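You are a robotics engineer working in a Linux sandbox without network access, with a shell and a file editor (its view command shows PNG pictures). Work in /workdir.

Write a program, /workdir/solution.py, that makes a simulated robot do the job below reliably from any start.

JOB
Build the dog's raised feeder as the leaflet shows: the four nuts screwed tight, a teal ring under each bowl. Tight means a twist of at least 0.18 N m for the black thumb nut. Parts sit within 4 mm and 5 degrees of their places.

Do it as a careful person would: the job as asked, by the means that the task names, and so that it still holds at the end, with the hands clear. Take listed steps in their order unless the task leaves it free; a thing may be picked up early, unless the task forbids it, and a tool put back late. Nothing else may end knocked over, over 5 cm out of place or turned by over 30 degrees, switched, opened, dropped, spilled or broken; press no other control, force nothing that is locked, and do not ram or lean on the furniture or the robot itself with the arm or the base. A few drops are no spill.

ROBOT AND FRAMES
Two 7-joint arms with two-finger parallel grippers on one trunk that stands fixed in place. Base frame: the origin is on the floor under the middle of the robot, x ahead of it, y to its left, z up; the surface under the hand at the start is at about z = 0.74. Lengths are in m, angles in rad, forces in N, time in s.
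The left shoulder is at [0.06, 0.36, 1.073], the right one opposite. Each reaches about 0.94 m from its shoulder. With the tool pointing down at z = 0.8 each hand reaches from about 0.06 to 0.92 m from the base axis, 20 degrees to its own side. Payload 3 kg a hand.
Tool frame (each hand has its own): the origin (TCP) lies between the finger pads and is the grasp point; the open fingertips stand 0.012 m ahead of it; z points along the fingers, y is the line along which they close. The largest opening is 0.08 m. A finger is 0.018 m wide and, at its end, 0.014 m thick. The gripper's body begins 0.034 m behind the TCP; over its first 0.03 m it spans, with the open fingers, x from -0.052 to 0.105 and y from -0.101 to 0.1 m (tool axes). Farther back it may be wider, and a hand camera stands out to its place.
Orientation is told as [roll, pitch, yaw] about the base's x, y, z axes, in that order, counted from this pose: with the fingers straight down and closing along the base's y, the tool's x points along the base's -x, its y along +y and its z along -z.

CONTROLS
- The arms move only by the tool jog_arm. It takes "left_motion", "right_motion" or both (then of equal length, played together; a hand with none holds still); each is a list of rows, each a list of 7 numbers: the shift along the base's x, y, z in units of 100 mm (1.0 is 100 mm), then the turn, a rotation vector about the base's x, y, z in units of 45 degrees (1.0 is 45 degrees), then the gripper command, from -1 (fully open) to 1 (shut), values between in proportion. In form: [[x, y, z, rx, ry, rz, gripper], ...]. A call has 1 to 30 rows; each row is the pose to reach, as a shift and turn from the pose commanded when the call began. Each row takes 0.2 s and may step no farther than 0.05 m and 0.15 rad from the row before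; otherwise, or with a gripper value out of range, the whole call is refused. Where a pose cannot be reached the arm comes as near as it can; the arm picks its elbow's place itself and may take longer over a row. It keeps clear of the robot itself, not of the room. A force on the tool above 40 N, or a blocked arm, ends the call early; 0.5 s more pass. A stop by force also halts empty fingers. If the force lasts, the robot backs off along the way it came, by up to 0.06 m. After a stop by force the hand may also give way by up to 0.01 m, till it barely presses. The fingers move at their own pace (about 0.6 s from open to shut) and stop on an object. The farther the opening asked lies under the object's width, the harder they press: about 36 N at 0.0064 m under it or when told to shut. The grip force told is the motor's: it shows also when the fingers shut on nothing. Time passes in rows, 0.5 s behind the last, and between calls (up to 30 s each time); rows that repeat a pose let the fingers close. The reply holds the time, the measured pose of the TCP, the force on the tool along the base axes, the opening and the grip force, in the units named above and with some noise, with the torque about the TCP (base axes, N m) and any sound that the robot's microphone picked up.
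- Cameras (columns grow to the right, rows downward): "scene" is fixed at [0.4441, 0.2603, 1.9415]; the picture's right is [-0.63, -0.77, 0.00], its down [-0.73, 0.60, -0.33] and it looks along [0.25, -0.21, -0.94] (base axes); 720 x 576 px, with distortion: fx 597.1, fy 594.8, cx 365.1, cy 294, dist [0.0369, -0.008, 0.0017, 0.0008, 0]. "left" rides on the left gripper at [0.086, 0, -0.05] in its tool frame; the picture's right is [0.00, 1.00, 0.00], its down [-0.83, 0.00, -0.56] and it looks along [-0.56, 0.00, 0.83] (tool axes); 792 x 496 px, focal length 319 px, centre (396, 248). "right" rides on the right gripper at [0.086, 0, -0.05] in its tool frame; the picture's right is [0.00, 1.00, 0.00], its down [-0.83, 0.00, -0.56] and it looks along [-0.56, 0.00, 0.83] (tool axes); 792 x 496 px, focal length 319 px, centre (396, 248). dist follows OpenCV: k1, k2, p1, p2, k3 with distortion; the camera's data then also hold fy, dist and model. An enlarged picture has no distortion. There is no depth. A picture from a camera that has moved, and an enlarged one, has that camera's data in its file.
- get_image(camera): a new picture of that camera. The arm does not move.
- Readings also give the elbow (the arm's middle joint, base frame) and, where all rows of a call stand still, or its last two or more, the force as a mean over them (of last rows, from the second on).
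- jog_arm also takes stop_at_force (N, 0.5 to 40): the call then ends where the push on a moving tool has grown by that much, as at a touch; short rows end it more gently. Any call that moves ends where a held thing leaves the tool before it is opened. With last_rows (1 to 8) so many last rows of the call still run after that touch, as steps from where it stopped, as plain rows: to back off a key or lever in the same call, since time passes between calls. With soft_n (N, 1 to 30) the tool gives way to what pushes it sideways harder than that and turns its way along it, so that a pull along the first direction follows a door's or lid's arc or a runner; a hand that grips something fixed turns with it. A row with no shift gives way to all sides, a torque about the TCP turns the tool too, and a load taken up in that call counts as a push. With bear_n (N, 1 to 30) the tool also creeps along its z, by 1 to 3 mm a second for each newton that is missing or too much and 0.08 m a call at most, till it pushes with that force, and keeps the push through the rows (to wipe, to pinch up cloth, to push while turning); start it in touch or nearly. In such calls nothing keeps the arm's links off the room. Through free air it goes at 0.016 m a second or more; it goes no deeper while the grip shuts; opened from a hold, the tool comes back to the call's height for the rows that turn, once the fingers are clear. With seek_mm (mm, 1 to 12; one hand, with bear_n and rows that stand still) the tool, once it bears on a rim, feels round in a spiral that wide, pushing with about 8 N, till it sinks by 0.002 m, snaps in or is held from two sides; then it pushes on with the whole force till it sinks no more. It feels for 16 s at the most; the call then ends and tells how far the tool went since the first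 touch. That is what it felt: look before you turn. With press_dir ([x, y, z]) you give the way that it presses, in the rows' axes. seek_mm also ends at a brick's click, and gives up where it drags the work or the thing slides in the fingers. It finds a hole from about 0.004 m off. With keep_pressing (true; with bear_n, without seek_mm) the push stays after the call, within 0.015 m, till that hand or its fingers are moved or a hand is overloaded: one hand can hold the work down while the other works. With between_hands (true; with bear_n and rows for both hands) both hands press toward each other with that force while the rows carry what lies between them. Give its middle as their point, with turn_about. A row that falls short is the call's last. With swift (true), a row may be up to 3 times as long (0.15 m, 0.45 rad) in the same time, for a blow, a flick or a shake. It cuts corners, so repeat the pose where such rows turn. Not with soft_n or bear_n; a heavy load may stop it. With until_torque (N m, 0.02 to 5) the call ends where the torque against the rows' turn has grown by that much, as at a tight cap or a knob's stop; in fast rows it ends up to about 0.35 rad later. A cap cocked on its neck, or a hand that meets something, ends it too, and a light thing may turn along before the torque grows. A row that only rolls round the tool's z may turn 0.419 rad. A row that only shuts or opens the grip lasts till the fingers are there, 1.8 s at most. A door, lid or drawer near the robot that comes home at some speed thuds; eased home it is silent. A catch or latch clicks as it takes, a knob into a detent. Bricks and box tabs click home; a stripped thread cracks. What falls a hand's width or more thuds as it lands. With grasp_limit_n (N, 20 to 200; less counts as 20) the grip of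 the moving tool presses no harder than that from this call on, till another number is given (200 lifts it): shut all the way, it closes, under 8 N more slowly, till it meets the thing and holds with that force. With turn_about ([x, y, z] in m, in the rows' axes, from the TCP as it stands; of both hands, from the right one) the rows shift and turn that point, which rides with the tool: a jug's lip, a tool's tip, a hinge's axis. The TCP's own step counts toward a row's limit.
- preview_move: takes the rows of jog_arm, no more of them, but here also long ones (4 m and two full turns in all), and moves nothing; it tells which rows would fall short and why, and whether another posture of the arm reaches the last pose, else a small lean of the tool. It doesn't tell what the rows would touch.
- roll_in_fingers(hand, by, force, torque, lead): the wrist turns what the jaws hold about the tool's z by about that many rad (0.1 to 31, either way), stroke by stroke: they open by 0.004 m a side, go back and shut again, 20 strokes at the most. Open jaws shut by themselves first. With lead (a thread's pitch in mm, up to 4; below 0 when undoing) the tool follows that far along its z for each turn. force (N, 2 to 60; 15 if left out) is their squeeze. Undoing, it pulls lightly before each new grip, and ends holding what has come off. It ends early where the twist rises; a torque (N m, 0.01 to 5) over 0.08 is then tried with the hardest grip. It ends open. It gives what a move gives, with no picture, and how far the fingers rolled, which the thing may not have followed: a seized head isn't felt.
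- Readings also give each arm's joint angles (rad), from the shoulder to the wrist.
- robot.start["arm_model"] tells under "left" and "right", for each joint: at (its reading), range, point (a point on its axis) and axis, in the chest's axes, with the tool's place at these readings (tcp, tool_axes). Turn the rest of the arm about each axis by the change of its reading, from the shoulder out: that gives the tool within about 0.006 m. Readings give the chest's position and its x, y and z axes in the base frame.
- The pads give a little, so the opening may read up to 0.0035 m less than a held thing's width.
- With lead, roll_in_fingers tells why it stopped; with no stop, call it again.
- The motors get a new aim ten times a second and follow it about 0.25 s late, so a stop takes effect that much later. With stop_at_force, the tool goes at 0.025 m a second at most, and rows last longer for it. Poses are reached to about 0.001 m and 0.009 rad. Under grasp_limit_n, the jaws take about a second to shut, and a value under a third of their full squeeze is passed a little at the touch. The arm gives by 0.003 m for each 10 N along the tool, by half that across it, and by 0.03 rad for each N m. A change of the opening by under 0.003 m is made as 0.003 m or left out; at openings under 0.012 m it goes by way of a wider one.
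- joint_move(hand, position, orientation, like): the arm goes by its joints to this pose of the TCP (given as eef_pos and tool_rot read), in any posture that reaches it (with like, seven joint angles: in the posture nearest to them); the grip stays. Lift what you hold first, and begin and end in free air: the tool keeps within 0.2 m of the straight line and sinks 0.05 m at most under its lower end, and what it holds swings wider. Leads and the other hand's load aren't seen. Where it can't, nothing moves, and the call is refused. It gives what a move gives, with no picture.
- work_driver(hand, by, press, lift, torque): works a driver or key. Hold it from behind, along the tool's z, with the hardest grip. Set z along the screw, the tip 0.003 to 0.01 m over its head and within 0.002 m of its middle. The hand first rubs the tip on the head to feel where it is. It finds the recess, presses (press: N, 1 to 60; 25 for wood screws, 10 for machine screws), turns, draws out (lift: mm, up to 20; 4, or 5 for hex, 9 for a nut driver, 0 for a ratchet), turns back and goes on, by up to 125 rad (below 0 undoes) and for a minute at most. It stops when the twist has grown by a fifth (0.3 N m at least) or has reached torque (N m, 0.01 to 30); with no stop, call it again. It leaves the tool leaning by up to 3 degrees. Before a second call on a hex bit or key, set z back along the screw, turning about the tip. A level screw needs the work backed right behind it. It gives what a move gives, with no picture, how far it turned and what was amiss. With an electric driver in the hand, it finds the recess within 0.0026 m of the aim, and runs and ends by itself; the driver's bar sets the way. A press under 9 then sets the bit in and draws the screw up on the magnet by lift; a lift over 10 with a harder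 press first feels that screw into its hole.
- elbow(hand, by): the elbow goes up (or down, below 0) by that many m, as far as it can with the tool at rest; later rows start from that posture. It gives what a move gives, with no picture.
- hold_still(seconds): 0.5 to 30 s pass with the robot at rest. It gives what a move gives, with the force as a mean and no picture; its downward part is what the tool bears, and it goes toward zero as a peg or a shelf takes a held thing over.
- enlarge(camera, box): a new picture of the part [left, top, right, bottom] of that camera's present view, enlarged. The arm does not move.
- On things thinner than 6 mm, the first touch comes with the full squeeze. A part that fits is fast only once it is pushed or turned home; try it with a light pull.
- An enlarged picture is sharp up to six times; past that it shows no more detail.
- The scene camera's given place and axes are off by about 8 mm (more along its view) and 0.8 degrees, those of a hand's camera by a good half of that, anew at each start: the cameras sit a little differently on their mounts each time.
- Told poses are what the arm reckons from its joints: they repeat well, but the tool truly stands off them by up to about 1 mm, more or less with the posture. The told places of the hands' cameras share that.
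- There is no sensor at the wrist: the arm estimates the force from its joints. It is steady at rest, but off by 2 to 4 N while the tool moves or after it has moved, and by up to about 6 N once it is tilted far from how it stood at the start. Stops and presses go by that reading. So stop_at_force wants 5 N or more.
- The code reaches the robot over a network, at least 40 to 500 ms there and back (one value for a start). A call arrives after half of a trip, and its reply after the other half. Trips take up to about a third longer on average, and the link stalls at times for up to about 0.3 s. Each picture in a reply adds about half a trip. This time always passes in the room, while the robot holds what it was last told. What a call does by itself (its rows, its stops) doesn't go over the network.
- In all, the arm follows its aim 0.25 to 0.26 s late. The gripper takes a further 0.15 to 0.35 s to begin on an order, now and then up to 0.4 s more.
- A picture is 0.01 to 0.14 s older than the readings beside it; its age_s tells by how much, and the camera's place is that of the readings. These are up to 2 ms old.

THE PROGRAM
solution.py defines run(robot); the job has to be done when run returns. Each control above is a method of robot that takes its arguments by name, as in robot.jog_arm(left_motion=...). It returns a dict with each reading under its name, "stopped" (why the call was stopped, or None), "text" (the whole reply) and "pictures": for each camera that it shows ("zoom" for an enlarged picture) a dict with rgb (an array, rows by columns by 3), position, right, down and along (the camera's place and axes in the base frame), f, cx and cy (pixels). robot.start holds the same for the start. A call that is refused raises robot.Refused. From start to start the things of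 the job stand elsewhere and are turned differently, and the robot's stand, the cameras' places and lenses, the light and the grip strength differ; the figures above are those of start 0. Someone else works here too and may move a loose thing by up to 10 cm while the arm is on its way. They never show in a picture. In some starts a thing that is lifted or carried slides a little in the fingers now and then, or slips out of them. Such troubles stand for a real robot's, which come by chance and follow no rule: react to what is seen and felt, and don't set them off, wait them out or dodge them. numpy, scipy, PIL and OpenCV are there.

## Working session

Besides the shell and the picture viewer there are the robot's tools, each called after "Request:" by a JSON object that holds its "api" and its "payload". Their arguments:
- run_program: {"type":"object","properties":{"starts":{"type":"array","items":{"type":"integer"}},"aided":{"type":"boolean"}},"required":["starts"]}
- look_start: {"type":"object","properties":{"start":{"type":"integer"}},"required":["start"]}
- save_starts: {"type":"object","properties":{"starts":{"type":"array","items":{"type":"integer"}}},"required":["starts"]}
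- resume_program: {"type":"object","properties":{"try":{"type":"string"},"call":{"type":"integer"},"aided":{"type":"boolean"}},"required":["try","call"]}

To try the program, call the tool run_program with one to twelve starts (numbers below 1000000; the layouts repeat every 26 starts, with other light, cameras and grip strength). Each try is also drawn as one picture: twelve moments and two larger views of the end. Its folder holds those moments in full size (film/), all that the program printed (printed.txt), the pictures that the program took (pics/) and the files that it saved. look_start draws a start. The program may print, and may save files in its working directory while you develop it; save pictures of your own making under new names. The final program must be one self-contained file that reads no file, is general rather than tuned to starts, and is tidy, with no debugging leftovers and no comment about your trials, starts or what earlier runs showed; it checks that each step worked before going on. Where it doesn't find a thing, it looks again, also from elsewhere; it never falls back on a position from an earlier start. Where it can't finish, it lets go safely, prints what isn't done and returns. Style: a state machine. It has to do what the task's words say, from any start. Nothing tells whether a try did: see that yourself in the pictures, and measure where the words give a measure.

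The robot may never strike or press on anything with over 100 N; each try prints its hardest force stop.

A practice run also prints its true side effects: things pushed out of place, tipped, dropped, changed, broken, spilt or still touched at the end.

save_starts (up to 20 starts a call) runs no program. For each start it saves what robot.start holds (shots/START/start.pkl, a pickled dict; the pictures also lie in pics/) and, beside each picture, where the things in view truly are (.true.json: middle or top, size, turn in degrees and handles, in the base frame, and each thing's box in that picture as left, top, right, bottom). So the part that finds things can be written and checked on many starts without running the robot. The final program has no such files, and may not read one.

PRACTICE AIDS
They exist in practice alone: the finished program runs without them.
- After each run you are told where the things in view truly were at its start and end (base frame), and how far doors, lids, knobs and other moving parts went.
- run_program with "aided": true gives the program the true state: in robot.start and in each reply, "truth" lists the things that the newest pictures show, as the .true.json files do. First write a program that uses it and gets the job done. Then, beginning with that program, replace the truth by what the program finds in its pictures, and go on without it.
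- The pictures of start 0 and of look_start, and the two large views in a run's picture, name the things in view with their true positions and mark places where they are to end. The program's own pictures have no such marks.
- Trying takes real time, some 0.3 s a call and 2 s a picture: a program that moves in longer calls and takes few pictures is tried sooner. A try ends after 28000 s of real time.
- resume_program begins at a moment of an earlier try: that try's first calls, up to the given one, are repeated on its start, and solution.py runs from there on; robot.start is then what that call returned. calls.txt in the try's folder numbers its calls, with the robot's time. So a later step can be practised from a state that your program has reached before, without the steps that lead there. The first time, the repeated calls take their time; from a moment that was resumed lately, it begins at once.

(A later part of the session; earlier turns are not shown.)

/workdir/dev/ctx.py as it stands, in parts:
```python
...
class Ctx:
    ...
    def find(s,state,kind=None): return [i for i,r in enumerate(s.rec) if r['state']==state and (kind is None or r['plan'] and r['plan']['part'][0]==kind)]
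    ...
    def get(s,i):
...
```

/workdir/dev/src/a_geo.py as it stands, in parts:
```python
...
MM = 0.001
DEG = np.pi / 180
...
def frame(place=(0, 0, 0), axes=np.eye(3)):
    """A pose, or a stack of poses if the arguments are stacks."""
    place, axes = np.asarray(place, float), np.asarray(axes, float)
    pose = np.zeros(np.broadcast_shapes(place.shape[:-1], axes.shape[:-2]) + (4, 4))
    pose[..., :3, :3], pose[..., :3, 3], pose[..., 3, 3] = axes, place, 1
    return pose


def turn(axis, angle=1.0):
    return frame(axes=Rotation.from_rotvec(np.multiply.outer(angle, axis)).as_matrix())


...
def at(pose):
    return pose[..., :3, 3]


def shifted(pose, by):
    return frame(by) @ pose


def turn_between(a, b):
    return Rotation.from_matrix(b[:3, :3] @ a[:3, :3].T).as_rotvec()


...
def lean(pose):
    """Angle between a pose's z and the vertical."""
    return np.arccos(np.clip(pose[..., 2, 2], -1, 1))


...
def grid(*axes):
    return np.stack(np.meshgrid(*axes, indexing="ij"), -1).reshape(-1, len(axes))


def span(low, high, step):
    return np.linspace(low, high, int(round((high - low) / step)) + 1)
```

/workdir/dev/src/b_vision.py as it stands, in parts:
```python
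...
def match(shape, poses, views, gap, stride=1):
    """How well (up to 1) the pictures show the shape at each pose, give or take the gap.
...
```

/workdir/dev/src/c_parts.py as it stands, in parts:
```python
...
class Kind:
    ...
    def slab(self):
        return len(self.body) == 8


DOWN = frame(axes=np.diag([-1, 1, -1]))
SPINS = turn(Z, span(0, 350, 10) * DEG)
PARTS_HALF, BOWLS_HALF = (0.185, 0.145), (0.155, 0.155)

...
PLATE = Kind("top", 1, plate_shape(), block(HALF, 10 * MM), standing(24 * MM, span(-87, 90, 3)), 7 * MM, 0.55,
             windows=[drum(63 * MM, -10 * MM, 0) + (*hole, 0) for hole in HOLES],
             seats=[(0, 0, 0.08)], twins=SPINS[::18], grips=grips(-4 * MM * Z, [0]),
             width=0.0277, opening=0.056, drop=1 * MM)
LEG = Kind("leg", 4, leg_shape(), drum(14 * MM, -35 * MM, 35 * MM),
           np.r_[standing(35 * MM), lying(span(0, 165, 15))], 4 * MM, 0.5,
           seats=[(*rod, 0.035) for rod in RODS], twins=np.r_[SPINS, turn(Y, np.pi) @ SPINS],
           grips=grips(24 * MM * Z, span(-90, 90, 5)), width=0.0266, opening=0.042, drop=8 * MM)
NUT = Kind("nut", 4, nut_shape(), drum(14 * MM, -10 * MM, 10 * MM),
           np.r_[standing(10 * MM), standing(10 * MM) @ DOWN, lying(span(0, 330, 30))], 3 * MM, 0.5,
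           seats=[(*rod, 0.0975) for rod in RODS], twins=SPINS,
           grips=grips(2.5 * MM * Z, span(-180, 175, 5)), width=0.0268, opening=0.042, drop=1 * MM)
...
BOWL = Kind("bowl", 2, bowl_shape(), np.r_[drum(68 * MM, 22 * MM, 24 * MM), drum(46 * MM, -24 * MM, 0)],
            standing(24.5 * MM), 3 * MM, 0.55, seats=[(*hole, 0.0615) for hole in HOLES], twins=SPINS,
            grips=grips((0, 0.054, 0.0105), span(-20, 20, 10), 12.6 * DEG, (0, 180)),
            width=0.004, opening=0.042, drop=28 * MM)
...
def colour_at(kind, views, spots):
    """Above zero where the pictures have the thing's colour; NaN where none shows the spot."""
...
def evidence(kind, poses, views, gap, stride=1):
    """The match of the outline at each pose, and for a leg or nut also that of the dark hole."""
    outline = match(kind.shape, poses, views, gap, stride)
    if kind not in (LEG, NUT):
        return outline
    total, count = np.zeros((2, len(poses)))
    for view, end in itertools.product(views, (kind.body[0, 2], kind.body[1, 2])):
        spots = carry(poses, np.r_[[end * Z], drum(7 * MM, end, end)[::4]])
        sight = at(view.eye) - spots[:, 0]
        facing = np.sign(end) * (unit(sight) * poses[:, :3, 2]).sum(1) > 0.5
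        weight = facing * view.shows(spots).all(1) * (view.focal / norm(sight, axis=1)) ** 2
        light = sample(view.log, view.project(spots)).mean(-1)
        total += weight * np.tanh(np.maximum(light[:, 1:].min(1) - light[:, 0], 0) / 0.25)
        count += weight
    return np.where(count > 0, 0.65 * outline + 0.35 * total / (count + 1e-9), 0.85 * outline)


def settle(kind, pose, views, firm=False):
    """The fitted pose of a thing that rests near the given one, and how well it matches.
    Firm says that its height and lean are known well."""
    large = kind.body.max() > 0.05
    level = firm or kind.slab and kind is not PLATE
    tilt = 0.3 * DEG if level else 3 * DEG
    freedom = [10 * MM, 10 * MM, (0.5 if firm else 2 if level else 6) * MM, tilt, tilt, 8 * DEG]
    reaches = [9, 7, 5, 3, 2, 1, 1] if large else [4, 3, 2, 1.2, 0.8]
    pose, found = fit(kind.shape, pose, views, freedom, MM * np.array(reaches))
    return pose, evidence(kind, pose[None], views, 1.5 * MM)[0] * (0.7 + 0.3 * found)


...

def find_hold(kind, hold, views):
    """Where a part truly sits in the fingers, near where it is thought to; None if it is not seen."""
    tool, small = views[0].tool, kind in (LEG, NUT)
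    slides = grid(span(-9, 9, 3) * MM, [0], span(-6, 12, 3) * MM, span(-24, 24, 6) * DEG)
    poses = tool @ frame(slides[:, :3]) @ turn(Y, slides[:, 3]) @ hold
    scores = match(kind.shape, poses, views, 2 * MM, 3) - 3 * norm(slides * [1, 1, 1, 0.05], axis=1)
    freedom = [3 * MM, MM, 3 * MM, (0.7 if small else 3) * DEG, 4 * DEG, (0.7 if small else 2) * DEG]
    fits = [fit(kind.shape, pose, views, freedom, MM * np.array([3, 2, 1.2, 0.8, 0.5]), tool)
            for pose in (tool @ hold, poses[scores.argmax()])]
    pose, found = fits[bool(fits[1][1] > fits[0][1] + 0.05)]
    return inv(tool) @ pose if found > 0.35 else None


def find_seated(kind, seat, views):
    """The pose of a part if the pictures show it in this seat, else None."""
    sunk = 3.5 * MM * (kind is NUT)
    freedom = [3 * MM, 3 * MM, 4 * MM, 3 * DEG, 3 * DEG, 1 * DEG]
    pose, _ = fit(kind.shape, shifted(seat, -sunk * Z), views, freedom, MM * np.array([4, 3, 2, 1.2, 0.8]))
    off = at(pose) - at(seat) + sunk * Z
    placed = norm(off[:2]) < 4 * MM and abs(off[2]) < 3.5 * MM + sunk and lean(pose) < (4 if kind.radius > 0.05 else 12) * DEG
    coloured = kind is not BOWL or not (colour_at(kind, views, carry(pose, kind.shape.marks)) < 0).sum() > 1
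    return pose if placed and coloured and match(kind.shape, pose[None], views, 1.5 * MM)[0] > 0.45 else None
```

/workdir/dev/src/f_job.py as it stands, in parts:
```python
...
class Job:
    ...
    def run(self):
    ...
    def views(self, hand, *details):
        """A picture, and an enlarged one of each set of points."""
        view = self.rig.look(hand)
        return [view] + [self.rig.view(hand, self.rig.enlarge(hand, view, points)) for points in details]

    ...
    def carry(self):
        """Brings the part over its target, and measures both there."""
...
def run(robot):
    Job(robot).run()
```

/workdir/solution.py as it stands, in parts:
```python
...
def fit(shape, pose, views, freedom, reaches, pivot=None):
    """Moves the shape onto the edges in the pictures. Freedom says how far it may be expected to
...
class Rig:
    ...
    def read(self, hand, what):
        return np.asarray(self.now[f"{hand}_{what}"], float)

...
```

```bash
cd /workdir/dev; cat z_dev.py ctx.py core.py odd.py t_close.py t_rec.py; ls /workdir /workdir/runs
```

```text
# ---- dev wrapper
import pickle, time, traceback
SKIP_SCREW = True
_N={BASE:'feeder base',PLATE:'feeder top',LEG:'white leg',NUT:'black thumb nut',RING:'teal ring',BOWL:'small steel bowl',PARTS_BOARD:'grey parts board',BOWL_BOARD:'grey bowl board'}
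class Spy:
    def __init__(s,r): s.r=r; s.start=r.start; s.Refused=r.Refused; s.truth=[]; s.n={}; s.f=open('log.txt','w'); s.clock=0; s.rec=[]; s.calls=0; s.elb={h:[9,-9,9] for h in HANDS}
    def log(s,*a): print(*a,file=s.f,flush=True)
    def __getattr__(s,name):
        def call(**k):
            r=getattr(s.r,name)(**k); s.calls+=1; s.clock=r.get('clock',s.clock)
            for c in r.get('pictures',{}): s.n[c]=s.n.get(c,0)+1
            if name=='get_image' and r.get('truth'): s.truth=r['truth']
            for h in HANDS:
                if h+'_elbow' in r: e=r[h+'_elbow']; E=s.elb[h]; s.elb[h]=[min(E[0],e[1]),max(E[1],e[1]),min(E[2],e[2])]
            if name in('jog_arm','roll_in_fingers','joint_move'):
                std=('clock','left_','right_','chest',"left joints allow","right joints allow")
                x=[l[:110] for l in r['text'].split('\n') if l and not l.startswith(std)]
                if x: s.log('     |',s.calls,name,' ; '.join(x),{h[0]:(np.round(r[h+'_eef_pos'],4).tolist(),r[h+'_contact_force']) for h in HANDS if h+'_motion' in k or k.get('hand')==h})
            return r
        return call
def _off(kind,pose):
    c=at(pose)+pose[:3,2]*{BASE:0.0394,PLATE:-0.005}.get(kind,0)
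    T=[t for t in SPY.truth if t['name']==_N[kind]]
    if not T: return 'no truth'
    t=min(T,key=lambda t:norm(t['centre']-c)); o='err %s tilt %s/%.1f'%(((c-t['centre'])*1e3).round(1),t['tilt'],lean(pose)/DEG)
    return o+(' dyaw %.1f'%(wrapped(4*(heading(pose)-t['yaw']*DEG))/4/DEG) if kind.slab else '')
def _wrap(name,after,owner=None):
    f=getattr(owner,name) if owner else globals()[name]
    def g(*a,**k):
        r=f(*a,**k); after(r,*a,**k); return r
    setattr(owner,name,g) if owner else globals().__setitem__(name,g)
LAST={}
_wrap('fit',lambda r,*a,**k:LAST.update(found=round(r[1],2),pose=r[0]))
_wrap('match',lambda r,*a,**k:LAST.update(match=round(float(r.max()),2) if len(r) else 0))
_wrap('settle',lambda r,kind,pose,views,firm=False:firm and SPY.log('   part',kind.name,'score %.2f'%r[1],'moved',((at(r[0])-at(pose))*1e3).round(1),_off(kind,r[0])))
_wrap('find_hold',lambda r,kind,hold,views:SPY.log('   hold',kind.name,LAST['found'],'NONE' if r is None else ('moved %s rot %s '%(((at(r)-at(hold))*1e3).round(1),(turn_between(hold,r)/DEG).round(1))+_off(kind,views[0].tool@r)),'| planned',_off(kind,views[0].tool@hold)))
_wrap('find_seated',lambda r,kind,seat,views:(len(views)<4 or r is not None) and SPY.log('   seated',kind.name,r is not None,LAST['found'],LAST['match'],((at(LAST['pose'])-at(seat))*1e3).round(1),_off(kind,LAST['pose'])))
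_wrap('track_frame',lambda r,job,*a:SPY.log('   frame',LAST['found'],'moved',((at(job.bench.base.pose)-at(inv(r)@job.bench.base.pose))*1e3).round(1),'%.2f'%(heading(r)/DEG),_off(BASE,job.bench.base.pose)),Job)
_wrap('calibrate',lambda r,rig,h:SPY.log('   cal',h,round(r,2)),Rig)
_wrap('feel',lambda r,job,goals,*a:r>0.002 and SPY.log('   feel short %.1f'%(r*1e3)),Job)
_wrap('recognise',lambda r,known,views:SPY.log('   found',len(views),' '.join('%s%s(%d,%d,%d%s)'%(p.kind.name[0] if not p.kind.slab else p.kind.name[:2].upper(),'' if p.seat is None else p.seat,*(at(p.pose)*1e3).round(),',L%d'%(lean(p.pose)/DEG) if lean(p.pose)>.01 else '') for p in r.parts)))
def _pack(p): return (p.kind.name,p.pose,p.seat,p.tight)
def _state(name):
    f=getattr(Job,name)
    def g(job):
        pl=job.plan; t=time.time()
        SPY.rec.append(dict(state=name,n=dict(SPY.n),calls=SPY.calls,lenses=dict(job.rig.lenses),parts=[_pack(p) for p in job.bench.parts],width={h:float(job.rig.read(h,'width')) for h in HANDS},plan=pl and dict(hand=pl.hand,part=_pack(pl.part),target=_pack(pl.target),pick=pl.pick,hold=pl.hold,put=pl.put)))
        pickle.dump(SPY.rec,open('rec.pkl','wb'))
        if name=='fetch': SPY.log('FETCH t%.0f c%d'%(SPY.clock,SPY.calls),pl.hand,pl.part.kind.name,at(pl.part.pose).round(3),'->',pl.target.seat,at(pl.target.pose).round(3),'cost %.1f tilt %.0f'%(pl.cost,np.arccos(min(1,-pl.pick[2,2]))/DEG))
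        elif name not in('decide','carry','lower','release'): SPY.log(name.upper(),'t%.0f c%d'%(SPY.clock,SPY.calls))
        try: return f(job)
        except (Trouble,SPY.Refused) as e: SPY.log('TROUBLE',name,e,'t%.0f c%d'%(SPY.clock,SPY.calls)); raise
        except Exception: SPY.log('CRASH',traceback.format_exc()); raise
    setattr(Job,name,g)
for _s in State: _state(_s.name.lower())
if SKIP_SCREW:
    def _skip(job):
        for n in job.bench.seated(NUT): n.tight=True
        return State.DECIDE
    Job.tighten=_skip
def run(robot):
    global SPY
    SPY=Spy(robot); job=Job(SPY); job.run()
    SPY.log('END t%.0f c%d'%(SPY.clock,SPY.calls),job.undone(),'troubles',job.troubles,'elbows',{h:np.round(e,2).tolist() for h,e in SPY.elb.items()})
from core import *
import os
KN={k.name:k for k in (BASE,PLATE,LEG,NUT,RING,BOWL,PARTS_BOARD,BOWL_BOARD)}
class Ctx:
    def __init__(s,run):
        s.run=run; s.rec=pickle.load(open(f'/workdir/runs/{run}/rec.pkl','rb'))
        s.files=sorted((f for f in glob.glob(f'/workdir/runs/{run}/pics/*.png') if not os.path.basename(f).startswith('000')),key=lambda f:int(os.path.basename(f).split('_')[0]))
    def find(s,state,kind=None): return [i for i,r in enumerate(s.rec) if r['state']==state and (kind is None or r['plan'] and r['plan']['part'][0]==kind)]
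    def call(s,c): return max(i for i,r in enumerate(s.rec) if r['calls']<=c)
    def get(s,i):
        r=s.rec[i]; a=sum(r['n'].values()); b=sum(s.rec[i+1]['n'].values()) if i+1<len(s.rec) else len(s.files)
        mk=lambda t:Part(KN[t[0]],t[1],t[2],t[3]); B=Bench([mk(t) for t in r['parts']]); P=None
        if r['plan']:
            q=r['plan']; part=min(B.parts,key=lambda p:norm(p.pose-q['part'][1])+9*(p.kind.name!=q['part'][0]))
            P=Transfer(0,q['hand'],part,q['pick'],q['hold'],q['put'],mk(q['target']))
        V=[]; h=None
        for f in s.files[a:b]:
            c=f[:-4].split('_')[-1]; h=c if c!='zoom' else h
            w={'survey':0.08,'carry':r['width'][h],'draw_near':0.042,'tighten':0.042}.get(r['state'],P and P.part.kind.opening)
            v=View(load(f),*r['lenses'][h]); V.append(v); v.hand=h
            for blk in np.concatenate(both_fingers(FINGER_BLOCKS,w)): v.hide(carry(v.tool,blk))
        return B,P,V
def cover_all(B,V,*but):
    for p in B.parts:
        if p not in but: cover(V,p.kind,p.pose)
import glob
exec(''.join(open(f).read() for f in sorted(glob.glob('/workdir/dev/src/[a-d]_*.py'))))
from load import load, pics
from sheet import sheet
def draw(view,shape,pose,im=None,k=1,col=None):
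    if im is None:
        im=np.clip(np.exp(view.log)-10,0,255).astype(np.uint8)[...,::-1].copy(); im=cv2.resize(im,None,fx=k,fy=k,interpolation=cv2.INTER_CUBIC)
    _,px,n,sil,seen=view.trace(shape,pose[None])
    for p,s in zip(px[seen],sil[seen]):
        cv2.circle(im,tuple((((p+.5)*k-.5)*16).astype(int)),16,col or ((0,0,255) if s else (0,255,0)),-1,cv2.LINE_AA,4)
    return im
def delta(m):
    d=inv(MOUNT)@m; return np.r_[at(d)*1e3,Rotation.from_matrix(d[:3,:3]).as_rotvec()/DEG]
import pickle, functools
def cast_of(v):
    P=np.concatenate(both_fingers(MM*grid([9],span(11.5,13,0.5),span(-4,7,1)),0.08)); return np.median(sample(v.tint(),v.project(carry(v.tool,P))),0)
@functools.cache
def calib(run,h,first=0):
    v=View(pics(run if run[:3]>"010" else "005_start"+run.split("start")[1],h)[0]); m,_=find_mount([v],0.08)
    zs=[View(p) for p in pics(run,'zoom')] if run.startswith('011') else []
    if zs:
        zs=zs[:2] if h=='left' else zs[2:4]
        for z in zs: z.tool=v.tool
        m,f=find_mount(zs+[v],0.08,m)
    v.eye=v.tool@m
    return m,cast_of(v)
def view(p,run,h,w=0.08):
    v=View(p,*calib(run,h))
    for blk in np.concatenate(both_fingers(FINGER_BLOCKS,w)): v.hide(carry(v.tool,blk))
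    return v
def show(pose): return '%s yaw %.2f lean %.2f'%(np.round(at(pose)*1e3,1),heading(pose)/DEG,lean(pose)/DEG)

from truth import truth
NAMES={BASE:'feeder base',PLATE:'feeder top',LEG:'white leg',NUT:'black thumb nut',RING:'teal ring',BOWL:'small steel bowl',PARTS_BOARD:'grey parts board',BOWL_BOARD:'grey bowl board'}
def world(s):
    T=truth(s%26); P=[]
    for k,n in NAMES.items():
        for t in T:
            if t['name']!=n: continue
            c=np.array(t['centre']); y=t['yaw']*DEG
            if k is BASE: pose=frame([*c[:2],BASE_TOP])@turn(Z,y+90*DEG)
            elif k is PLATE: pose=frame([*c[:2],0.772])@turn(Z,y-90*DEG)
            elif k is BOWL_BOARD: pose=frame([*c[:2],BOARD])@turn(Z,y)
            elif k is PARTS_BOARD: continue
            elif t['tilt']>80: pose=frame(c)@turn(Y,-90*DEG)
            else: pose=frame(c)
            P.append(Part(k,pose))
            if k is PLATE: P.append(Part(PARTS_BOARD,frame([*c[:2],BOARD])@turn(Z,y)@frame([0,-0.048,0])))
    return P
def tdesc(h,t):
    _,sw,roll,b=coordinates(h,t); z=t[:3,2]
    return 'tilt %2.0f dir %4.0f roll %4.0f'%(norm(sw)/DEG,wrapped(np.arctan2(z[1],z[0])-b)/DEG if norm(sw)>.03 else 0,roll/DEG)

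def survey_views(run):
    if run.startswith('011'): return [view(p,run,h) for h in HANDS for p in pics(run,h)[0:3]]
    L=pickle.load(open(f'/workdir/runs/{run}/log.pkl','rb'))['lenses']; V=[]
    for h in HANDS:
        for p in pics(run,h)[1:5]:
            v=View(p,*L[h]); V.append(v)
            for blk in np.concatenate(both_fingers(FINGER_BLOCKS,0.08)): v.hide(carry(v.tool,blk))
    return V
RUNS=sorted(r.split('/')[-1] for r in glob.glob('/workdir/runs/01[13]_*'))
import sys,re,glob
# prints only the noteworthy lines of the logs
def vec(l,key):
    m=re.search(key+r' \[([^\]]*)\]',l); return [float(x) for x in m.group(1).split()] if m else [0,0,0]
for f in sorted(sum((glob.glob(f'/workdir/runs/{a}*/log.txt') for a in sys.argv[1:]),[])):
    print('==',f.split('/')[-2]); head=None; seeks=0
    for l in open(f):
        l=l.rstrip(); w=l.split(); odd=False
        if not w: continue
        if l.startswith(('FETCH','DRAW','TIGHTEN')): head=l; continue
        e=max(map(abs,vec(l,'err')))
        if w[0]=='part': odd=float(l.split('score ')[1].split()[0])<0.6 or e>2.5 or max(map(abs,vec(l,'moved')))>6
        elif w[0]=='hold': odd=e>2.5 or max(map(abs,vec(l,'moved')))>3.5 or max(map(abs,vec(l,'rot')))>5
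        elif w[0]=='frame': odd=float(w[1])<0.36 or e>3 or max(map(abs,vec(l,'moved')))>4
        elif w[0]=='seated': odd='False' in l or e>3
        elif w[0]=='|': odd=not any(k in l for k in ('as much as was asked','since the first touch','fingers rolled'))
        elif w[0]=='feel': odd=not(head and ' nut ' in head and float(w[2])<9)
        elif w[0]=='cal': odd=float(w[2])<0.7
        elif w[0]=='found': odd=len(w)!=18
        elif w[0] in('CALIBRATE','SURVEY','FINISH','RECOVER'): pass
        else: odd=True
        if odd:
            if head: print(head[:110]); head=None
            print(l[:200])
from ctx import *
import sys
from multiprocessing import Pool
def one(run):
    C=Ctx(run); R=[]; rng=np.random.default_rng(0)
    for i in C.find('fetch'):
        B,P,V=C.get(i); k=P.part.kind
        if not V: continue
        cover_all(B,V,P.part); pose,sc=settle(k,P.part.pose,V,True)
        f=[settle(k,shifted(pose,d),V,True) for d in drum(0.03,0,0)[::6]]
        R.append(('part '+k.name,sc,max([s for p,s in f if norm(at(p)-at(pose))>0.008]+[0])))
    for i in C.find('carry')+C.find('release'):
        B,P,V=C.get(i); k=P.part.kind
        if not V or P.target.seat is None: continue
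        if C.rec[i]['state']=='carry': cover(V,k,V[0].tool@P.hold)
        else: B=B.changed(P.part,P.target)
        slab=(B.seated(PLATE) or [B.base])[0]; cover_all(B,V,slab,P.part)
        fr=[5*MM,5*MM,.5*MM,.1*DEG,.1*DEG,1.5*DEG]; o=[]
        for d in ([0,0,0],[0.03,0.03,0],[-0.03,-0.03,0]):
            pose,found=fit(slab.kind.shape,shifted(slab.pose,d),V[:1],fr,MM*np.array([7,5,3,2])); o.append(found)
        R.append(('frame '+slab.kind.name,o[0],max(o[1:])))
    return R
cv2.setNumThreads(1)
runs=sorted(r.split('/')[-1] for a in sys.argv[1:] for r in glob.glob(f'/workdir/runs/{a}*'))
R=sum(Pool(2).map(one,runs),[])
for n in sorted({r[0] for r in R}):
    a=np.array([r[1:] for r in R if r[0]==n]); print(n,len(a),'true low',np.sort(a[:,0])[:5].round(2),'false high',np.sort(a[:,1])[::-1][:5].round(2))
from core import *
import time,sys
from multiprocessing import Pool
def one(run):
    V=survey_views(run); t=time.time(); B=recognise(Bench(),[v.copy() for v in V]); t1=time.time()-t
    W=world(int(run.split('start')[1])); o=[]
    t=time.time(); B2=recognise(B,[v.copy() for v in V]); t2=time.time()-t
    for b in (B,B2):
        e={}
        for p in b.parts:
            d=min((w for w in W if w.kind is p.kind),key=lambda w:norm(at(w.pose)-at(p.pose))); e[p.kind.name]=max(e.get(p.kind.name,0),norm(at(d.pose)-at(p.pose))*1e3)
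        o.append('%d '%len(b.parts)+' '.join('%.0f'%v for v in e.values()))
    return '%s %.0fs %.0fs '%(run,t1,t2)+' | '.join(o)
cv2.setNumThreads(1)
for l in Pool(2).imap(one,RUNS): print(l,flush=True)
/workdir:
dev
pics
runs
shots
solution.py
start0

/workdir/runs:
003_start0
004_start0
005_start1
005_start11
006_start1
006_start11
007_start1
008_start1
009_start1
010_start1
011_start31
011_start37
011_start40
011_start46
012_start0
012_start1
012_start7
013_start53
013_start55
013_start57
013_start58
013_start60
013_start64
013_start66
013_start71
013_start72
013_start73
013_start75
013_start77
014_start0
014_start29
014_start37
014_start46
```

```bash
cd /workdir/dev; python - <<'EOF'
import re
def sub(f,a,b):
    s=open(f).read(); assert s.count(a)==1,(f,a,s.count(a)); open(f,'w').write(s.replace(a,b))
s=open('src/c_parts.py').read()
i=s.index('def find_hold')
s=s[:i]+'''def find_hold(kind, hold, views):
    """Where a part truly sits in the fingers: near where it is thought to, unless it has clearly slid."""
    tool, reaches = views[0].tool, MM * np.array([3, 2, 1.2, 0.8, 0.5])
    tilt = (0.5 if kind.small else 2) * DEG
    kept, found = fit(kind.shape, tool @ hold, views, [MM, MM, MM, tilt, 1.5 * DEG, tilt], reaches, tool)
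    slides = grid(span(-9, 9, 3) * MM, [0], span(-6, 12, 3) * MM, span(-24, 24, 6) * DEG)
    poses = tool @ frame(slides[:, :3]) @ turn(Y, slides[:, 3]) @ hold
    scores = match(kind.shape, poses, views, 2 * MM, 3) - 3 * norm(slides * [1, 1, 1, 0.05], axis=1)
    slid, more = fit(kind.shape, poses[scores.argmax()], views, [3 * MM, MM, 3 * MM, tilt, 4 * DEG, tilt], reaches, tool)
    if max(found, more) < 0.35:
        return hold
    return inv(tool) @ (slid if more > found + 0.1 else kept)


def find_seated(kind, seat, views):
    """The pose of a part if the pictures show it in this seat, else None."""
    sunk = 3.5 * MM * (kind is NUT)
    if kind.small:
        freedom, reaches = [0.7 * MM, 0.7 * MM, 4 * MM, DEG, DEG, DEG], [4, 3, 2, 1.2, 0.8]
    else:
        freedom, reaches = [3 * MM, 3 * MM, 4 * MM, 5 * DEG, 5 * DEG, DEG], [9, 7, 5, 3, 2, 1.2, 0.8]
    pose, _ = fit(kind.shape, shifted(seat, -sunk * Z), views, freedom, MM * np.array(reaches))
    off = at(pose) - at(seat) + sunk * Z
    placed = norm(off[:2]) < 4 * MM and abs(off[2]) < 3.5 * MM + sunk and lean(pose) < (8 if kind.small else 3.5) * DEG
    coloured = kind is not BOWL or not (colour_at(kind, views, carry(pose, kind.shape.marks)) < 0).sum() > 1
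    clear = match(kind.shape, pose[None], views, 1.5 * MM)[0] > (0.25 if kind is PLATE else 0.45)
    return pose if placed and coloured and clear else None
'''
s=s.replace('''        return len(self.body) == 8
''','''        return len(self.body) == 8

    @property
    def small(self):
        return self.radius < 0.02
''')
s=s.replace("    if kind not in (LEG, NUT):\n        return outline","    if not kind.small:\n        return outline")
s=s.replace("    large = kind.body.max() > 0.05\n","").replace("reaches = [9, 7, 5, 3, 2, 1, 1] if large else [4, 3, 2, 1.2, 0.8]","reaches = [4, 3, 2, 1.2, 0.8] if kind.small else [9, 7, 5, 3, 2, 1, 1]")
open('src/c_parts.py','w').write(s)
EOF
cat > t_hold.py <<'EOF'
from ctx import *
import sys
from multiprocessing import Pool
def one(run):
    C=Ctx(run); R=[]
    for i in C.find('carry'):
        B,P,V=C.get(i); k=P.part.kind
        if not V: continue
        h0=find_hold(k,P.hold,V); row=[np.r_[(at(h0)-at(P.hold))*1e3,turn_between(P.hold,h0)/DEG]]
        for dx,dz,a in ((0,3,0),(0,6,0),(3,0,0),(0,2,6),(4,4,-12)):
            wrong=inv(frame([dx*MM,0,dz*MM])@turn(Y,a*DEG))@h0
            h=find_hold(k,wrong,V); d=at(h)-at(h0)
            row.append([norm(d)*1e3,np.arccos(min(1,abs(h[:3,2]@h0[:3,2])))/DEG])
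        R.append('%s %-5s %s | '%(run[4:],k.name,row[0].round(1))+' '.join('%4.1f/%4.1f'%tuple(r) for r in row[1:]))
    return R
cv2.setNumThreads(1); np.set_printoptions(suppress=True)
runs=sorted(r.split('/')[-1] for a in sys.argv[1:] for r in glob.glob(f'/workdir/runs/{a}*'))
R=sum(Pool(2).map(one,runs),[])
print('\n'.join(sorted(R,key=lambda l:l.split()[1])))
EOF
export OMP_NUM_THREADS=1 OPENBLAS_NUM_THREADS=1; time python t_hold.py 014
```

```text
start29 bowl  [-2.3  0.5  1.8 -0.4  0.1  0.2] |  1.0/ 0.2  1.0/ 0.2  0.2/ 0.0  5.7/ 4.9  1.4/ 1.0
start29 bowl  [-1.7  0.8  2.1 -0.7  0.   0.3] |  1.1/ 0.2  1.1/ 0.2  0.3/ 0.0  2.5/ 4.0  1.3/ 1.0
start37 bowl  [-0.3  1.8  1.2 -1.   0.1 -0.1] |  0.6/ 0.2  0.6/ 0.2  0.5/ 0.1  0.6/ 0.2  0.6/ 0.2
start37 bowl  [ 0.1  2.   1.5 -1.  -0.4  0.3] |  0.2/ 0.1  0.2/ 0.1  0.2/ 0.1  0.8/ 0.7  0.2/ 0.1
start0 leg   [-0.4 -0.1 -0.4 -0.   0.5 -0. ] |  2.3/ 1.5  5.0/ 2.4  1.0/ 1.2  2.7/ 3.5  2.1/ 5.8
start0 leg   [-0.3 -0.  -0.1 -0.  -0.9  0. ] |  2.7/ 1.4  5.3/ 2.0  0.7/ 2.0  4.1/ 1.0  9.8/11.3
start0 leg   [-0.2 -0.  -0.   0.   0.1 -0. ] |  9.8/11.4  6.2/ 2.7  0.7/ 2.1  1.6/ 6.0  9.8/11.4
start0 leg   [ 0.1 -0.1 -0.3 -0.  -0.   0. ] |  9.5/11.1  1.5/ 0.2  0.6/ 2.0  2.5/ 5.2  9.5/11.1
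start0 leg   [-0.5  0.1 -0.4 -0.   0.7  0. ] |  3.0/ 0.0  6.0/ 0.0  0.7/ 2.3  2.5/ 6.0  5.2/12.0
start0 leg   [-0.4  0.  -0.4 -0.   1.   0. ] |  3.0/ 0.0  6.0/ 0.0  0.6/ 2.3  2.5/ 6.0  5.2/12.0
start0 leg   [-0.3  0.1 -0.9 -0.1 -0.   0. ] |  0.7/ 1.2  0.1/ 0.2  0.6/ 1.1  1.3/ 2.7  1.8/ 4.8
start29 leg   [-0.   0.   0.1  0.  -0.7  0. ] |  0.9/ 1.7  0.9/ 1.7  1.1/ 1.9  0.7/ 0.9  1.2/ 2.0
start29 leg   [-0.1 -0.   0.  -0.  -0.5 -0. ] |  1.6/ 0.4  6.0/ 3.1  1.2/ 2.0  2.6/ 2.8  3.5/ 9.1
start29 leg   [ 0.   0.   0.1 -0.  -0.7  0. ] |  3.0/ 0.0  6.0/ 0.0  1.8/ 2.5  2.3/ 5.7  4.7/12.2
start29 leg   [-0.6  0.2  0.6 -0.1 -0.8  0. ] |  0.9/ 2.1  0.9/ 2.1  0.8/ 1.7  1.2/ 2.9  2.9/ 3.9
start37 leg   [ 0.1 -0.   0.1  0.1  1.  -0. ] |  1.9/ 1.0  0.5/ 0.2  1.5/ 0.9  0.1/ 0.1  3.6/ 9.0
start37 leg   [ 0.8  0.1 -0.3 -0.   1.5  0. ] |  0.4/ 0.3  0.4/ 0.3  1.1/ 0.7  0.1/ 0.1  4.1/ 9.5
start37 leg   [-0.5  0.1  0.5  0.1 -0.4 -0. ] |  0.2/ 0.2  0.1/ 0.1  1.3/ 2.1  0.5/ 0.6  0.0/ 0.0
start37 leg   [-4.6 -0.3  5.6  0.   8.5 -0. ] |  2.9/ 0.9  0.1/ 0.1  0.9/ 1.4  0.0/ 0.2  4.6/12.0
start37 leg   [-0.2  0.1  0.3 -0.  -0.4  0. ] |  1.5/ 0.9  7.3/ 1.8  0.5/ 1.4  2.1/ 5.3  9.6/ 1.5
start46 leg   [ 0.1  0.2  0.1 -0.2 -0.2 -0. ] |  1.3/ 0.6  5.4/ 2.9  1.3/ 2.0  2.3/ 1.6  3.7/ 9.3
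start46 leg   [-0.7 -0.  -0.1  0.1 -0.3 -0. ] |  0.8/ 0.4  1.5/ 2.2  0.7/ 2.2  0.9/ 1.8  4.2/ 6.8
start46 leg   [ 0.6 -0.1  1.2  0.  -0.4 -0. ] |  0.5/ 1.3  1.0/ 2.9  0.6/ 1.6  1.1/ 3.2  0.7/ 2.1
start46 leg   [-0.6  0.3 -0.  -0.2 -0.4  0.3] |  0.1/ 0.4  2.3/ 1.8  0.2/ 0.8  0.3/ 3.3  0.0/ 0.1
start0 nut   [ 0.1 -0.1  0.3 -0.   0.1  0. ] |  0.5/ 0.2  0.2/ 0.1  0.9/ 0.3  0.3/ 1.4  0.1/ 0.1
start0 nut   [ 0.1  0.   0.1 -0.   0.1  0. ] |  0.9/ 0.2  0.1/ 0.1  1.6/ 0.2  0.0/ 0.0  0.3/ 0.0
start0 nut   [-0.1 -0.   0.1 -0.1 -0.1  0. ] |  0.6/ 0.1  0.2/ 0.1  1.0/ 0.2  1.2/ 3.4  0.4/ 0.1
start0 nut   [-0.1 -0.1 -0.1  0.   0.2 -0. ] |  0.9/ 0.3  0.1/ 0.0  1.9/ 0.4  2.1/ 3.6  4.7/ 1.4
start0 nut   [ 0.1  0.1 -0.1 -0.   0.2 -0. ] |  1.7/ 1.0  1.7/ 1.0  2.7/ 1.0  1.4/ 3.7  4.7/ 0.4
start29 nut   [-0.1  0.1  0.1  0.1  0.1 -0. ] |  1.2/ 0.6  1.2/ 0.6  2.8/ 0.9  1.7/ 5.2  0.1/ 0.1
start29 nut   [ 0.   0.1 -0.1  0.  -0.1 -0. ] |  4.4/ 8.0  4.4/ 8.0  1.5/ 0.0  1.9/ 3.9  6.7/ 5.9
start29 nut   [ 0.7  0.  -0.7 -0.   0.3 -0. ] |  0.6/ 0.1  0.3/ 0.1  0.4/ 0.4  1.9/ 4.2  0.4/ 0.1
start29 nut   [-0.2  0.1  0.2  0.   0.3 -0. ] |  2.5/ 6.3  5.1/ 3.5  2.7/ 0.7  1.6/ 5.5  4.6/ 1.5
start29 nut   [-0.9  0.1 -0.1  0.  -0.2  0. ] |  0.4/ 0.1  0.4/ 0.1  1.2/ 0.1  0.3/ 5.1  0.7/ 0.2
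start29 nut   [-0.4  0.1  0.2 -0.  -0.2  0. ] |  0.3/ 0.2  0.3/ 0.2  1.8/ 0.2  1.5/ 1.8  0.1/ 0.2
start29 nut   [-0.3 -0.1  0.1  0.  -0.1 -0. ] |  3.3/ 2.3  3.3/ 2.3  3.3/ 2.3  1.2/ 4.2  2.7/12.2
start37 nut   [-1.  -0.  -0.   0.   0.2 -0. ] |  0.3/ 0.2  0.4/ 0.1  1.2/ 0.3  0.5/ 0.1  0.6/ 0.1
start37 nut   [ 0.3  0.1  0.6  0.   0.3 -0. ] |  1.3/ 0.4  0.3/ 0.0  2.1/ 0.6  1.5/ 0.5  1.5/ 0.1
start37 nut   [-0.7 -0.1 -0.3 -0.   0.2  0. ] |  0.9/ 0.1  2.0/ 0.9  2.4/ 0.8  2.5/ 1.0  2.8/ 0.7
start37 nut   [-0.4  0.1  0.3  0.   0.  -0. ] |  1.0/ 0.1  1.0/ 0.3  2.1/ 0.4  0.6/ 6.1  0.4/ 0.3
start37 nut   [ 0.   0.  -0.2 -0.  -0.3  0. ] |  8.8/11.0 10.0/10.3  1.5/ 0.1  0.1/ 0.0  2.2/ 2.6
start37 nut   [ 0.3  0.1  0.4  0.   0.6 -0. ] |  2.4/ 0.0  5.8/ 0.0  3.0/ 1.9  1.2/ 5.9  4.1/11.4
start46 nut   [-0.7  0.1  0.3 -0.  -0.2 -0. ] |  2.1/ 0.9  1.8/ 0.4  2.6/ 0.8  1.5/ 4.5  4.2/13.0
start46 nut   [-0.2  0.   0.6  0.   0.5  0. ] |  0.4/ 0.1  0.4/ 0.1  1.5/ 0.3  0.3/ 2.0  0.1/ 0.3
start46 nut   [-0.7  0.1 -0.3  0.   0.6 -0. ] |  7.2/ 1.3  5.9/ 2.7  2.7/ 0.7  1.7/ 5.4  5.8/ 1.9
start29 ring  [ 1.2  0.5  0.9 -0.4 -0.3  1. ] |  0.2/ 0.1  0.2/ 0.1  0.3/ 0.1  0.2/ 0.1  0.1/ 0.1
start29 ring  [-0.1 -0.5  1.1  0.6  0.   0.1] |  0.4/ 0.1  0.4/ 0.1  0.4/ 0.2  0.4/ 0.1  0.6/ 0.2
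start37 ring  [ 0.1  0.4  0.5  0.2 -0.2  0.1] |  0.2/ 0.2  0.2/ 0.2  0.2/ 0.2  0.2/ 0.2  0.2/ 0.2
start37 ring  [ 0.3 -0.1  0.7  0.4  0.1 -0.2] |  0.2/ 0.1  0.2/ 0.1  0.5/ 0.1  0.4/ 0.1  0.3/ 0.1
start0 top   [ 0.1  0.  -0.2 -0.2  0.  -0. ] |  0.1/ 0.0  0.1/ 0.0  1.3/ 0.3  1.2/ 0.2  2.5/ 0.8
start29 top   [-0.4 -0.   0.2  0.1 -0.1  0. ] |  0.3/ 0.1  0.1/ 0.0  1.6/ 0.3  0.7/ 0.1  6.2/12.0
start37 top   [ 0.2  0.1  0.3 -0.  -0.   0.1] |  0.1/ 0.0  0.1/ 0.0  0.1/ 0.0  8.8/ 2.6  6.3/12.0
start46 top   [-0.9  0.   0.3 -0.1 -0.1  0. ] |  0.0/ 0.0  0.0/ 0.0  0.3/ 0.1  0.1/ 0.0  6.2/12.0
real	0m20.106s
user	0m35.350s
sys	0m0.283s
```

```bash
cd /workdir/dev; cat > t_hold2.py <<'EOF'
from ctx import *
import sys
from multiprocessing import Pool
def both(kind,hold,views):
    tool, reaches = views[0].tool, MM * np.array([3, 2, 1.2, 0.8, 0.5])
    tilt = (0.5 if kind.small else 2) * DEG
    kept, found = fit(kind.shape, tool @ hold, views, [MM, MM, MM, tilt, 1.5 * DEG, tilt], reaches, tool)
    slides = grid(span(-9, 9, 3) * MM, [0], span(-6, 12, 3) * MM, span(-24, 24, 6) * DEG)
    poses = tool @ frame(slides[:, :3]) @ turn(Y, slides[:, 3]) @ hold
    scores = match(kind.shape, poses, views, 2 * MM, 3) - 3 * norm(slides * [1, 1, 1, 0.05], axis=1)
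    slid, more = fit(kind.shape, poses[scores.argmax()], views, [3 * MM, MM, 3 * MM, tilt, 4 * DEG, tilt], reaches, tool)
    return kept,found,slid,more
def one(run):
    C=Ctx(run); R=[]
    for i in C.find('carry'):
        B,P,V=C.get(i); k=P.part.kind
        if not V or not k.small: continue
        row=[]; true=V[0].tool@P.hold; end=k.body[0,2]*Z*np.sign(true[2,2])
        for dz,a in ((0,0),(4,0),(8,0),(2,6),(2,-12)):
            wrong=turn(Y,a*DEG)@inv(V[0].tool)@shifted(true,dz*MM*Z)
            ke,f,sl,m=both(k,wrong,V); e=[norm((carry(p,end[None])-carry(true,end[None]))[0,:2])*1e3 for p in (ke,sl)]
            row.append('%.2f/%.2f %4.1f/%4.1f'%(f,m,*e))
        R.append('%-7s %-3s %3d t%2.0f | '%(run[4:],k.name,i,np.arccos(min(1,-V[0].tool[2,2]))/DEG)+' | '.join(row))
    return R
cv2.setNumThreads(1); np.set_printoptions(suppress=True)
runs=sorted(r.split('/')[-1] for a in sys.argv[1:] for r in glob.glob(f'/workdir/runs/{a}*'))
R=sum(Pool(2).map(one,runs),[])
print('\n'.join(sorted(R,key=lambda l:l.split()[1])))
EOF
export OMP_NUM_THREADS=1 OPENBLAS_NUM_THREADS=1; time python t_hold2.py 014
```

```text
start0  leg   9 t 0 | 0.74/0.49  0.1/ 6.4 | 0.60/0.50  2.1/ 6.2 | 0.42/0.81  0.1/ 0.1 | 0.64/0.81  1.6/ 0.1 | 0.24/0.50 11.2/ 3.7
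start0  leg  14 t15 | 0.63/0.43  0.8/ 5.8 | 0.45/0.58  2.6/ 2.4 | 0.14/0.57  0.2/ 1.9 | 0.53/0.44  2.1/ 3.2 | 0.31/0.41 10.9/ 5.4
start0  leg  16 t14 | 0.65/0.52  0.1/ 4.1 | 0.51/0.62  3.4/ 1.6 | 0.25/0.53  0.4/ 2.5 | 0.48/0.60  3.0/ 2.5 | 0.36/0.44 10.2/ 4.0
start0  leg  18 t14 | 0.65/0.64  0.1/ 1.2 | 0.50/0.65  3.9/ 1.2 | 0.29/0.44  0.3/ 6.8 | 0.52/0.59  2.7/ 2.7 | 0.30/0.52 11.2/ 2.9
start0  leg  28 t20 | 0.45/0.33  0.2/ 7.8 | 0.33/0.19  2.0/ 3.6 | 0.28/0.19  0.8/ 4.6 | 0.38/0.17  4.0/19.0 | 0.16/0.17 11.0/ 1.4
start0  leg  30 t20 | 0.46/0.33  0.5/ 8.8 | 0.33/0.25  2.3/ 4.2 | 0.28/0.20  0.7/15.9 | 0.46/0.22  2.4/17.2 | 0.18/0.27 11.1/ 3.4
start0  leg  37 t30 | 0.83/0.83  0.2/ 0.4 | 0.83/0.83  0.2/ 0.4 | 0.41/0.82  0.8/ 0.6 | 0.78/0.80  1.9/ 1.2 | 0.36/0.80  9.6/ 1.2
start29 leg   9 t 0 | 0.81/0.83  0.5/ 0.3 | 0.58/0.83  1.7/ 0.3 | 0.51/0.84  0.3/ 0.3 | 0.57/0.84  1.7/ 0.3 | 0.27/0.85 11.5/ 0.4
start29 leg  14 t 0 | 0.73/0.48  0.4/ 5.7 | 0.56/0.48  1.8/ 6.2 | 0.42/0.49  0.1/ 4.3 | 0.57/0.40  1.9/ 7.5 | 0.28/0.41 10.6/ 7.9
start29 leg  19 t20 | 0.47/0.35  0.4/17.8 | 0.32/0.32  2.5/15.4 | 0.22/0.34  0.2/15.6 | 0.29/0.31  4.1/ 9.2 | 0.29/0.31 10.2/ 9.2
start29 leg  24 t30 | 0.66/0.65  1.3/ 2.0 | 0.53/0.62  0.4/ 2.1 | 0.35/0.63  0.5/ 2.1 | 0.52/0.66  1.7/ 0.9 | 0.41/0.66  9.6/ 2.0
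start37 leg  14 t 0 | 0.75/0.75  0.8/ 1.0 | 0.65/0.76  2.5/ 0.7 | 0.52/0.75  0.8/ 0.8 | 0.67/0.75  2.7/ 0.8 | 0.30/0.75 10.0/ 0.8
start37 leg  16 t 2 | 0.80/0.80  1.7/ 1.7 | 0.63/0.86  3.5/ 1.6 | 0.55/0.80  1.5/ 1.7 | 0.67/0.80  3.8/ 1.7 | 0.33/0.80 10.6/ 1.7
start37 leg  21 t 5 | 0.90/0.90  0.8/ 0.8 | 0.56/0.84  1.6/ 0.7 | 0.38/0.90  0.4/ 0.8 | 0.56/0.90  1.5/ 0.8 | 0.36/0.90 11.9/ 0.8
start37 leg  26 t20 | 0.53/0.64  0.5/ 1.2 | 0.39/0.39  2.4/ 7.5 | 0.24/0.42  0.2/ 4.9 | 0.43/0.65  2.1/ 1.2 | 0.29/0.33 10.3/ 9.0
start37 leg  33 t45 | 0.50/0.48  0.6/ 1.4 | 0.24/0.48  0.2/ 1.3 | 0.33/0.51  2.4/ 1.5 | 0.41/0.51  8.0/ 1.5 | 0.28/0.51 14.5/ 1.5
start46 leg   9 t 0 | 0.85/0.56  0.3/ 4.7 | 0.64/0.52  2.3/ 4.4 | 0.48/0.46  0.5/ 7.2 | 0.65/0.53  2.5/ 9.2 | 0.29/0.42 10.2/ 6.8
start46 leg  14 t20 | 0.76/0.79  0.8/ 0.8 | 0.63/0.39  0.1/ 6.7 | 0.48/0.37  0.4/ 1.2 | 0.71/0.48  0.7/ 0.1 | 0.27/0.65 11.1/ 1.4
start46 leg  21 t35 | 0.62/0.63  0.5/ 0.4 | 0.25/0.62  0.1/ 0.5 | 0.24/0.61  0.1/ 0.9 | 0.33/0.65  3.3/ 1.2 | 0.21/0.58 11.8/ 2.0
start46 leg  31 t50 | 0.95/0.94  0.8/ 1.4 | 0.54/0.94  0.8/ 0.6 | 0.53/0.94  0.7/ 0.6 | 0.88/0.94  1.8/ 0.6 | 0.61/0.94  6.5/ 0.6
start0  nut   4 t 0 | 0.98/0.97  0.1/ 0.1 | 0.24/0.97  0.1/ 0.1 | 0.24/0.98  0.3/ 0.2 | 0.99/0.97  1.0/ 0.3 | 0.58/0.98  1.8/ 0.2
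start0  nut  23 t15 | 0.85/0.84  0.1/ 0.5 | 0.34/0.85  1.2/ 0.2 | 0.26/0.84  0.4/ 0.6 | 0.45/0.84  2.2/ 0.1 | 0.37/0.84  2.7/ 0.1
start0  nut  47 t 5 | 0.92/0.89  0.1/ 2.1 | 0.34/0.92  0.5/ 0.2 | 0.26/0.93  0.4/ 0.0 | 0.74/0.93  1.8/ 0.4 | 0.55/0.91  2.4/ 1.8
start0  nut  53 t 5 | 0.67/0.66  0.1/ 0.1 | 0.24/0.67  0.2/ 0.1 | 0.33/0.64  0.1/ 0.3 | 0.63/0.65  1.3/ 2.6 | 0.50/0.65  2.9/ 2.6
start0  nut  59 t 0 | 0.44/0.50  0.2/ 1.7 | 0.30/0.48  0.3/ 0.4 | 0.24/0.44  0.8/ 0.8 | 0.37/0.44  2.1/ 0.8 | 0.42/0.44  2.1/ 0.8
start29 nut   4 t 0 | 0.46/0.49  0.2/ 1.1 | 0.32/0.52  0.4/ 3.6 | 0.23/0.46  0.2/ 0.2 | 0.39/0.46  2.0/ 1.4 | 0.42/0.52  3.0/ 3.3
start29 nut  29 t20 | 0.79/0.74  0.1/ 5.1 | 0.23/0.75  0.3/ 5.0 | 0.08/0.75  0.4/ 4.7 | 0.33/0.74  2.5/ 0.5 | 0.52/0.74  2.3/ 0.5
start29 nut  36 t40 | 0.91/0.91  0.1/ 0.2 | 0.92/0.90  0.3/ 0.2 | 0.63/0.93  1.0/ 0.1 | 0.91/0.90  0.8/ 0.3 | 0.78/0.78  3.3/ 1.1
start29 nut  46 t 0 | 0.39/0.46  0.2/ 5.7 | 0.24/0.44  0.2/ 4.5 | 0.21/0.45  0.2/ 4.0 | 0.30/0.43  1.8/ 3.9 | 0.40/0.45  2.8/ 4.1
start29 nut  52 t 0 | 0.86/0.86  0.9/ 1.4 | 0.35/0.86  0.2/ 1.2 | 0.31/0.86  0.2/ 1.4 | 0.68/0.86  1.4/ 1.4 | 0.65/0.86  2.2/ 1.5
start29 nut  58 t15 | 0.77/0.77  0.5/ 0.8 | 0.38/0.77  0.8/ 0.6 | 0.25/0.77  0.5/ 1.0 | 0.41/0.78  1.7/ 0.8 | 0.42/0.45  3.9/ 9.4
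start29 nut  64 t25 | 0.72/0.58  0.3/ 2.1 | 0.28/0.75  0.1/ 2.1 | 0.11/0.54  0.1/ 1.1 | 0.55/0.53  0.8/ 0.3 | 0.41/0.79  2.7/ 2.9
start37 nut   4 t 0 | 1.00/1.00  1.0/ 1.3 | 0.96/1.00  0.0/ 1.3 | 0.18/1.00  0.2/ 1.1 | 0.94/0.99  0.3/ 1.4 | 0.57/0.99  2.2/ 1.6
start37 nut   9 t 0 | 0.48/0.48  0.4/ 0.1 | 0.24/0.46  0.2/ 1.6 | 0.19/0.47  0.7/ 0.1 | 0.30/0.48  2.5/ 0.4 | 0.38/0.49  3.3/ 2.2
start37 nut  43 t 0 | 0.42/0.49  0.7/ 3.4 | 0.38/0.50  0.6/ 2.5 | 0.19/0.38  0.3/ 3.0 | 0.41/0.51  1.6/ 2.9 | 0.34/0.50  2.9/ 2.9
start37 nut  49 t 0 | 0.41/0.42  0.4/ 1.2 | 0.19/0.42  0.3/ 1.1 | 0.23/0.39  0.4/ 0.1 | 0.33/0.35  2.4/ 2.5 | 0.38/0.44  2.8/ 2.2
start37 nut  55 t20 | 0.83/0.78  0.1/ 2.5 | 0.29/0.80  0.7/ 2.6 | 0.21/0.84  0.4/ 0.5 | 0.45/0.78  1.8/ 3.2 | 0.49/0.78  3.0/ 3.2
start37 nut  61 t45 | 0.89/0.69  0.1/ 1.6 | 0.59/0.66  0.1/ 5.6 | 0.50/0.66  0.0/ 9.5 | 0.60/0.75  1.3/ 0.8 | 0.67/0.70  2.3/ 4.0
start46 nut   4 t 0 | 0.49/0.58  0.8/ 2.6 | 0.34/0.57  0.4/ 2.4 | 0.35/0.52  0.5/ 1.1 | 0.42/0.51  1.6/ 0.8 | 0.51/0.58  2.8/ 3.1
start46 nut  26 t30 | 0.80/0.81  0.3/ 0.2 | 0.65/0.81  1.3/ 0.4 | 0.49/0.79  0.2/ 0.3 | 0.78/0.82  1.6/ 0.4 | 0.57/0.82  3.8/ 0.3
start46 nut  41 t 0 | 0.41/0.47  0.6/ 4.4 | 0.34/0.51  0.3/ 6.2 | 0.37/0.48  0.6/ 3.7 | 0.39/0.39  2.5/ 2.5 | 0.46/0.51  3.5/ 5.2
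real	0m15.612s
user	0m28.105s
sys	0m0.246s
```

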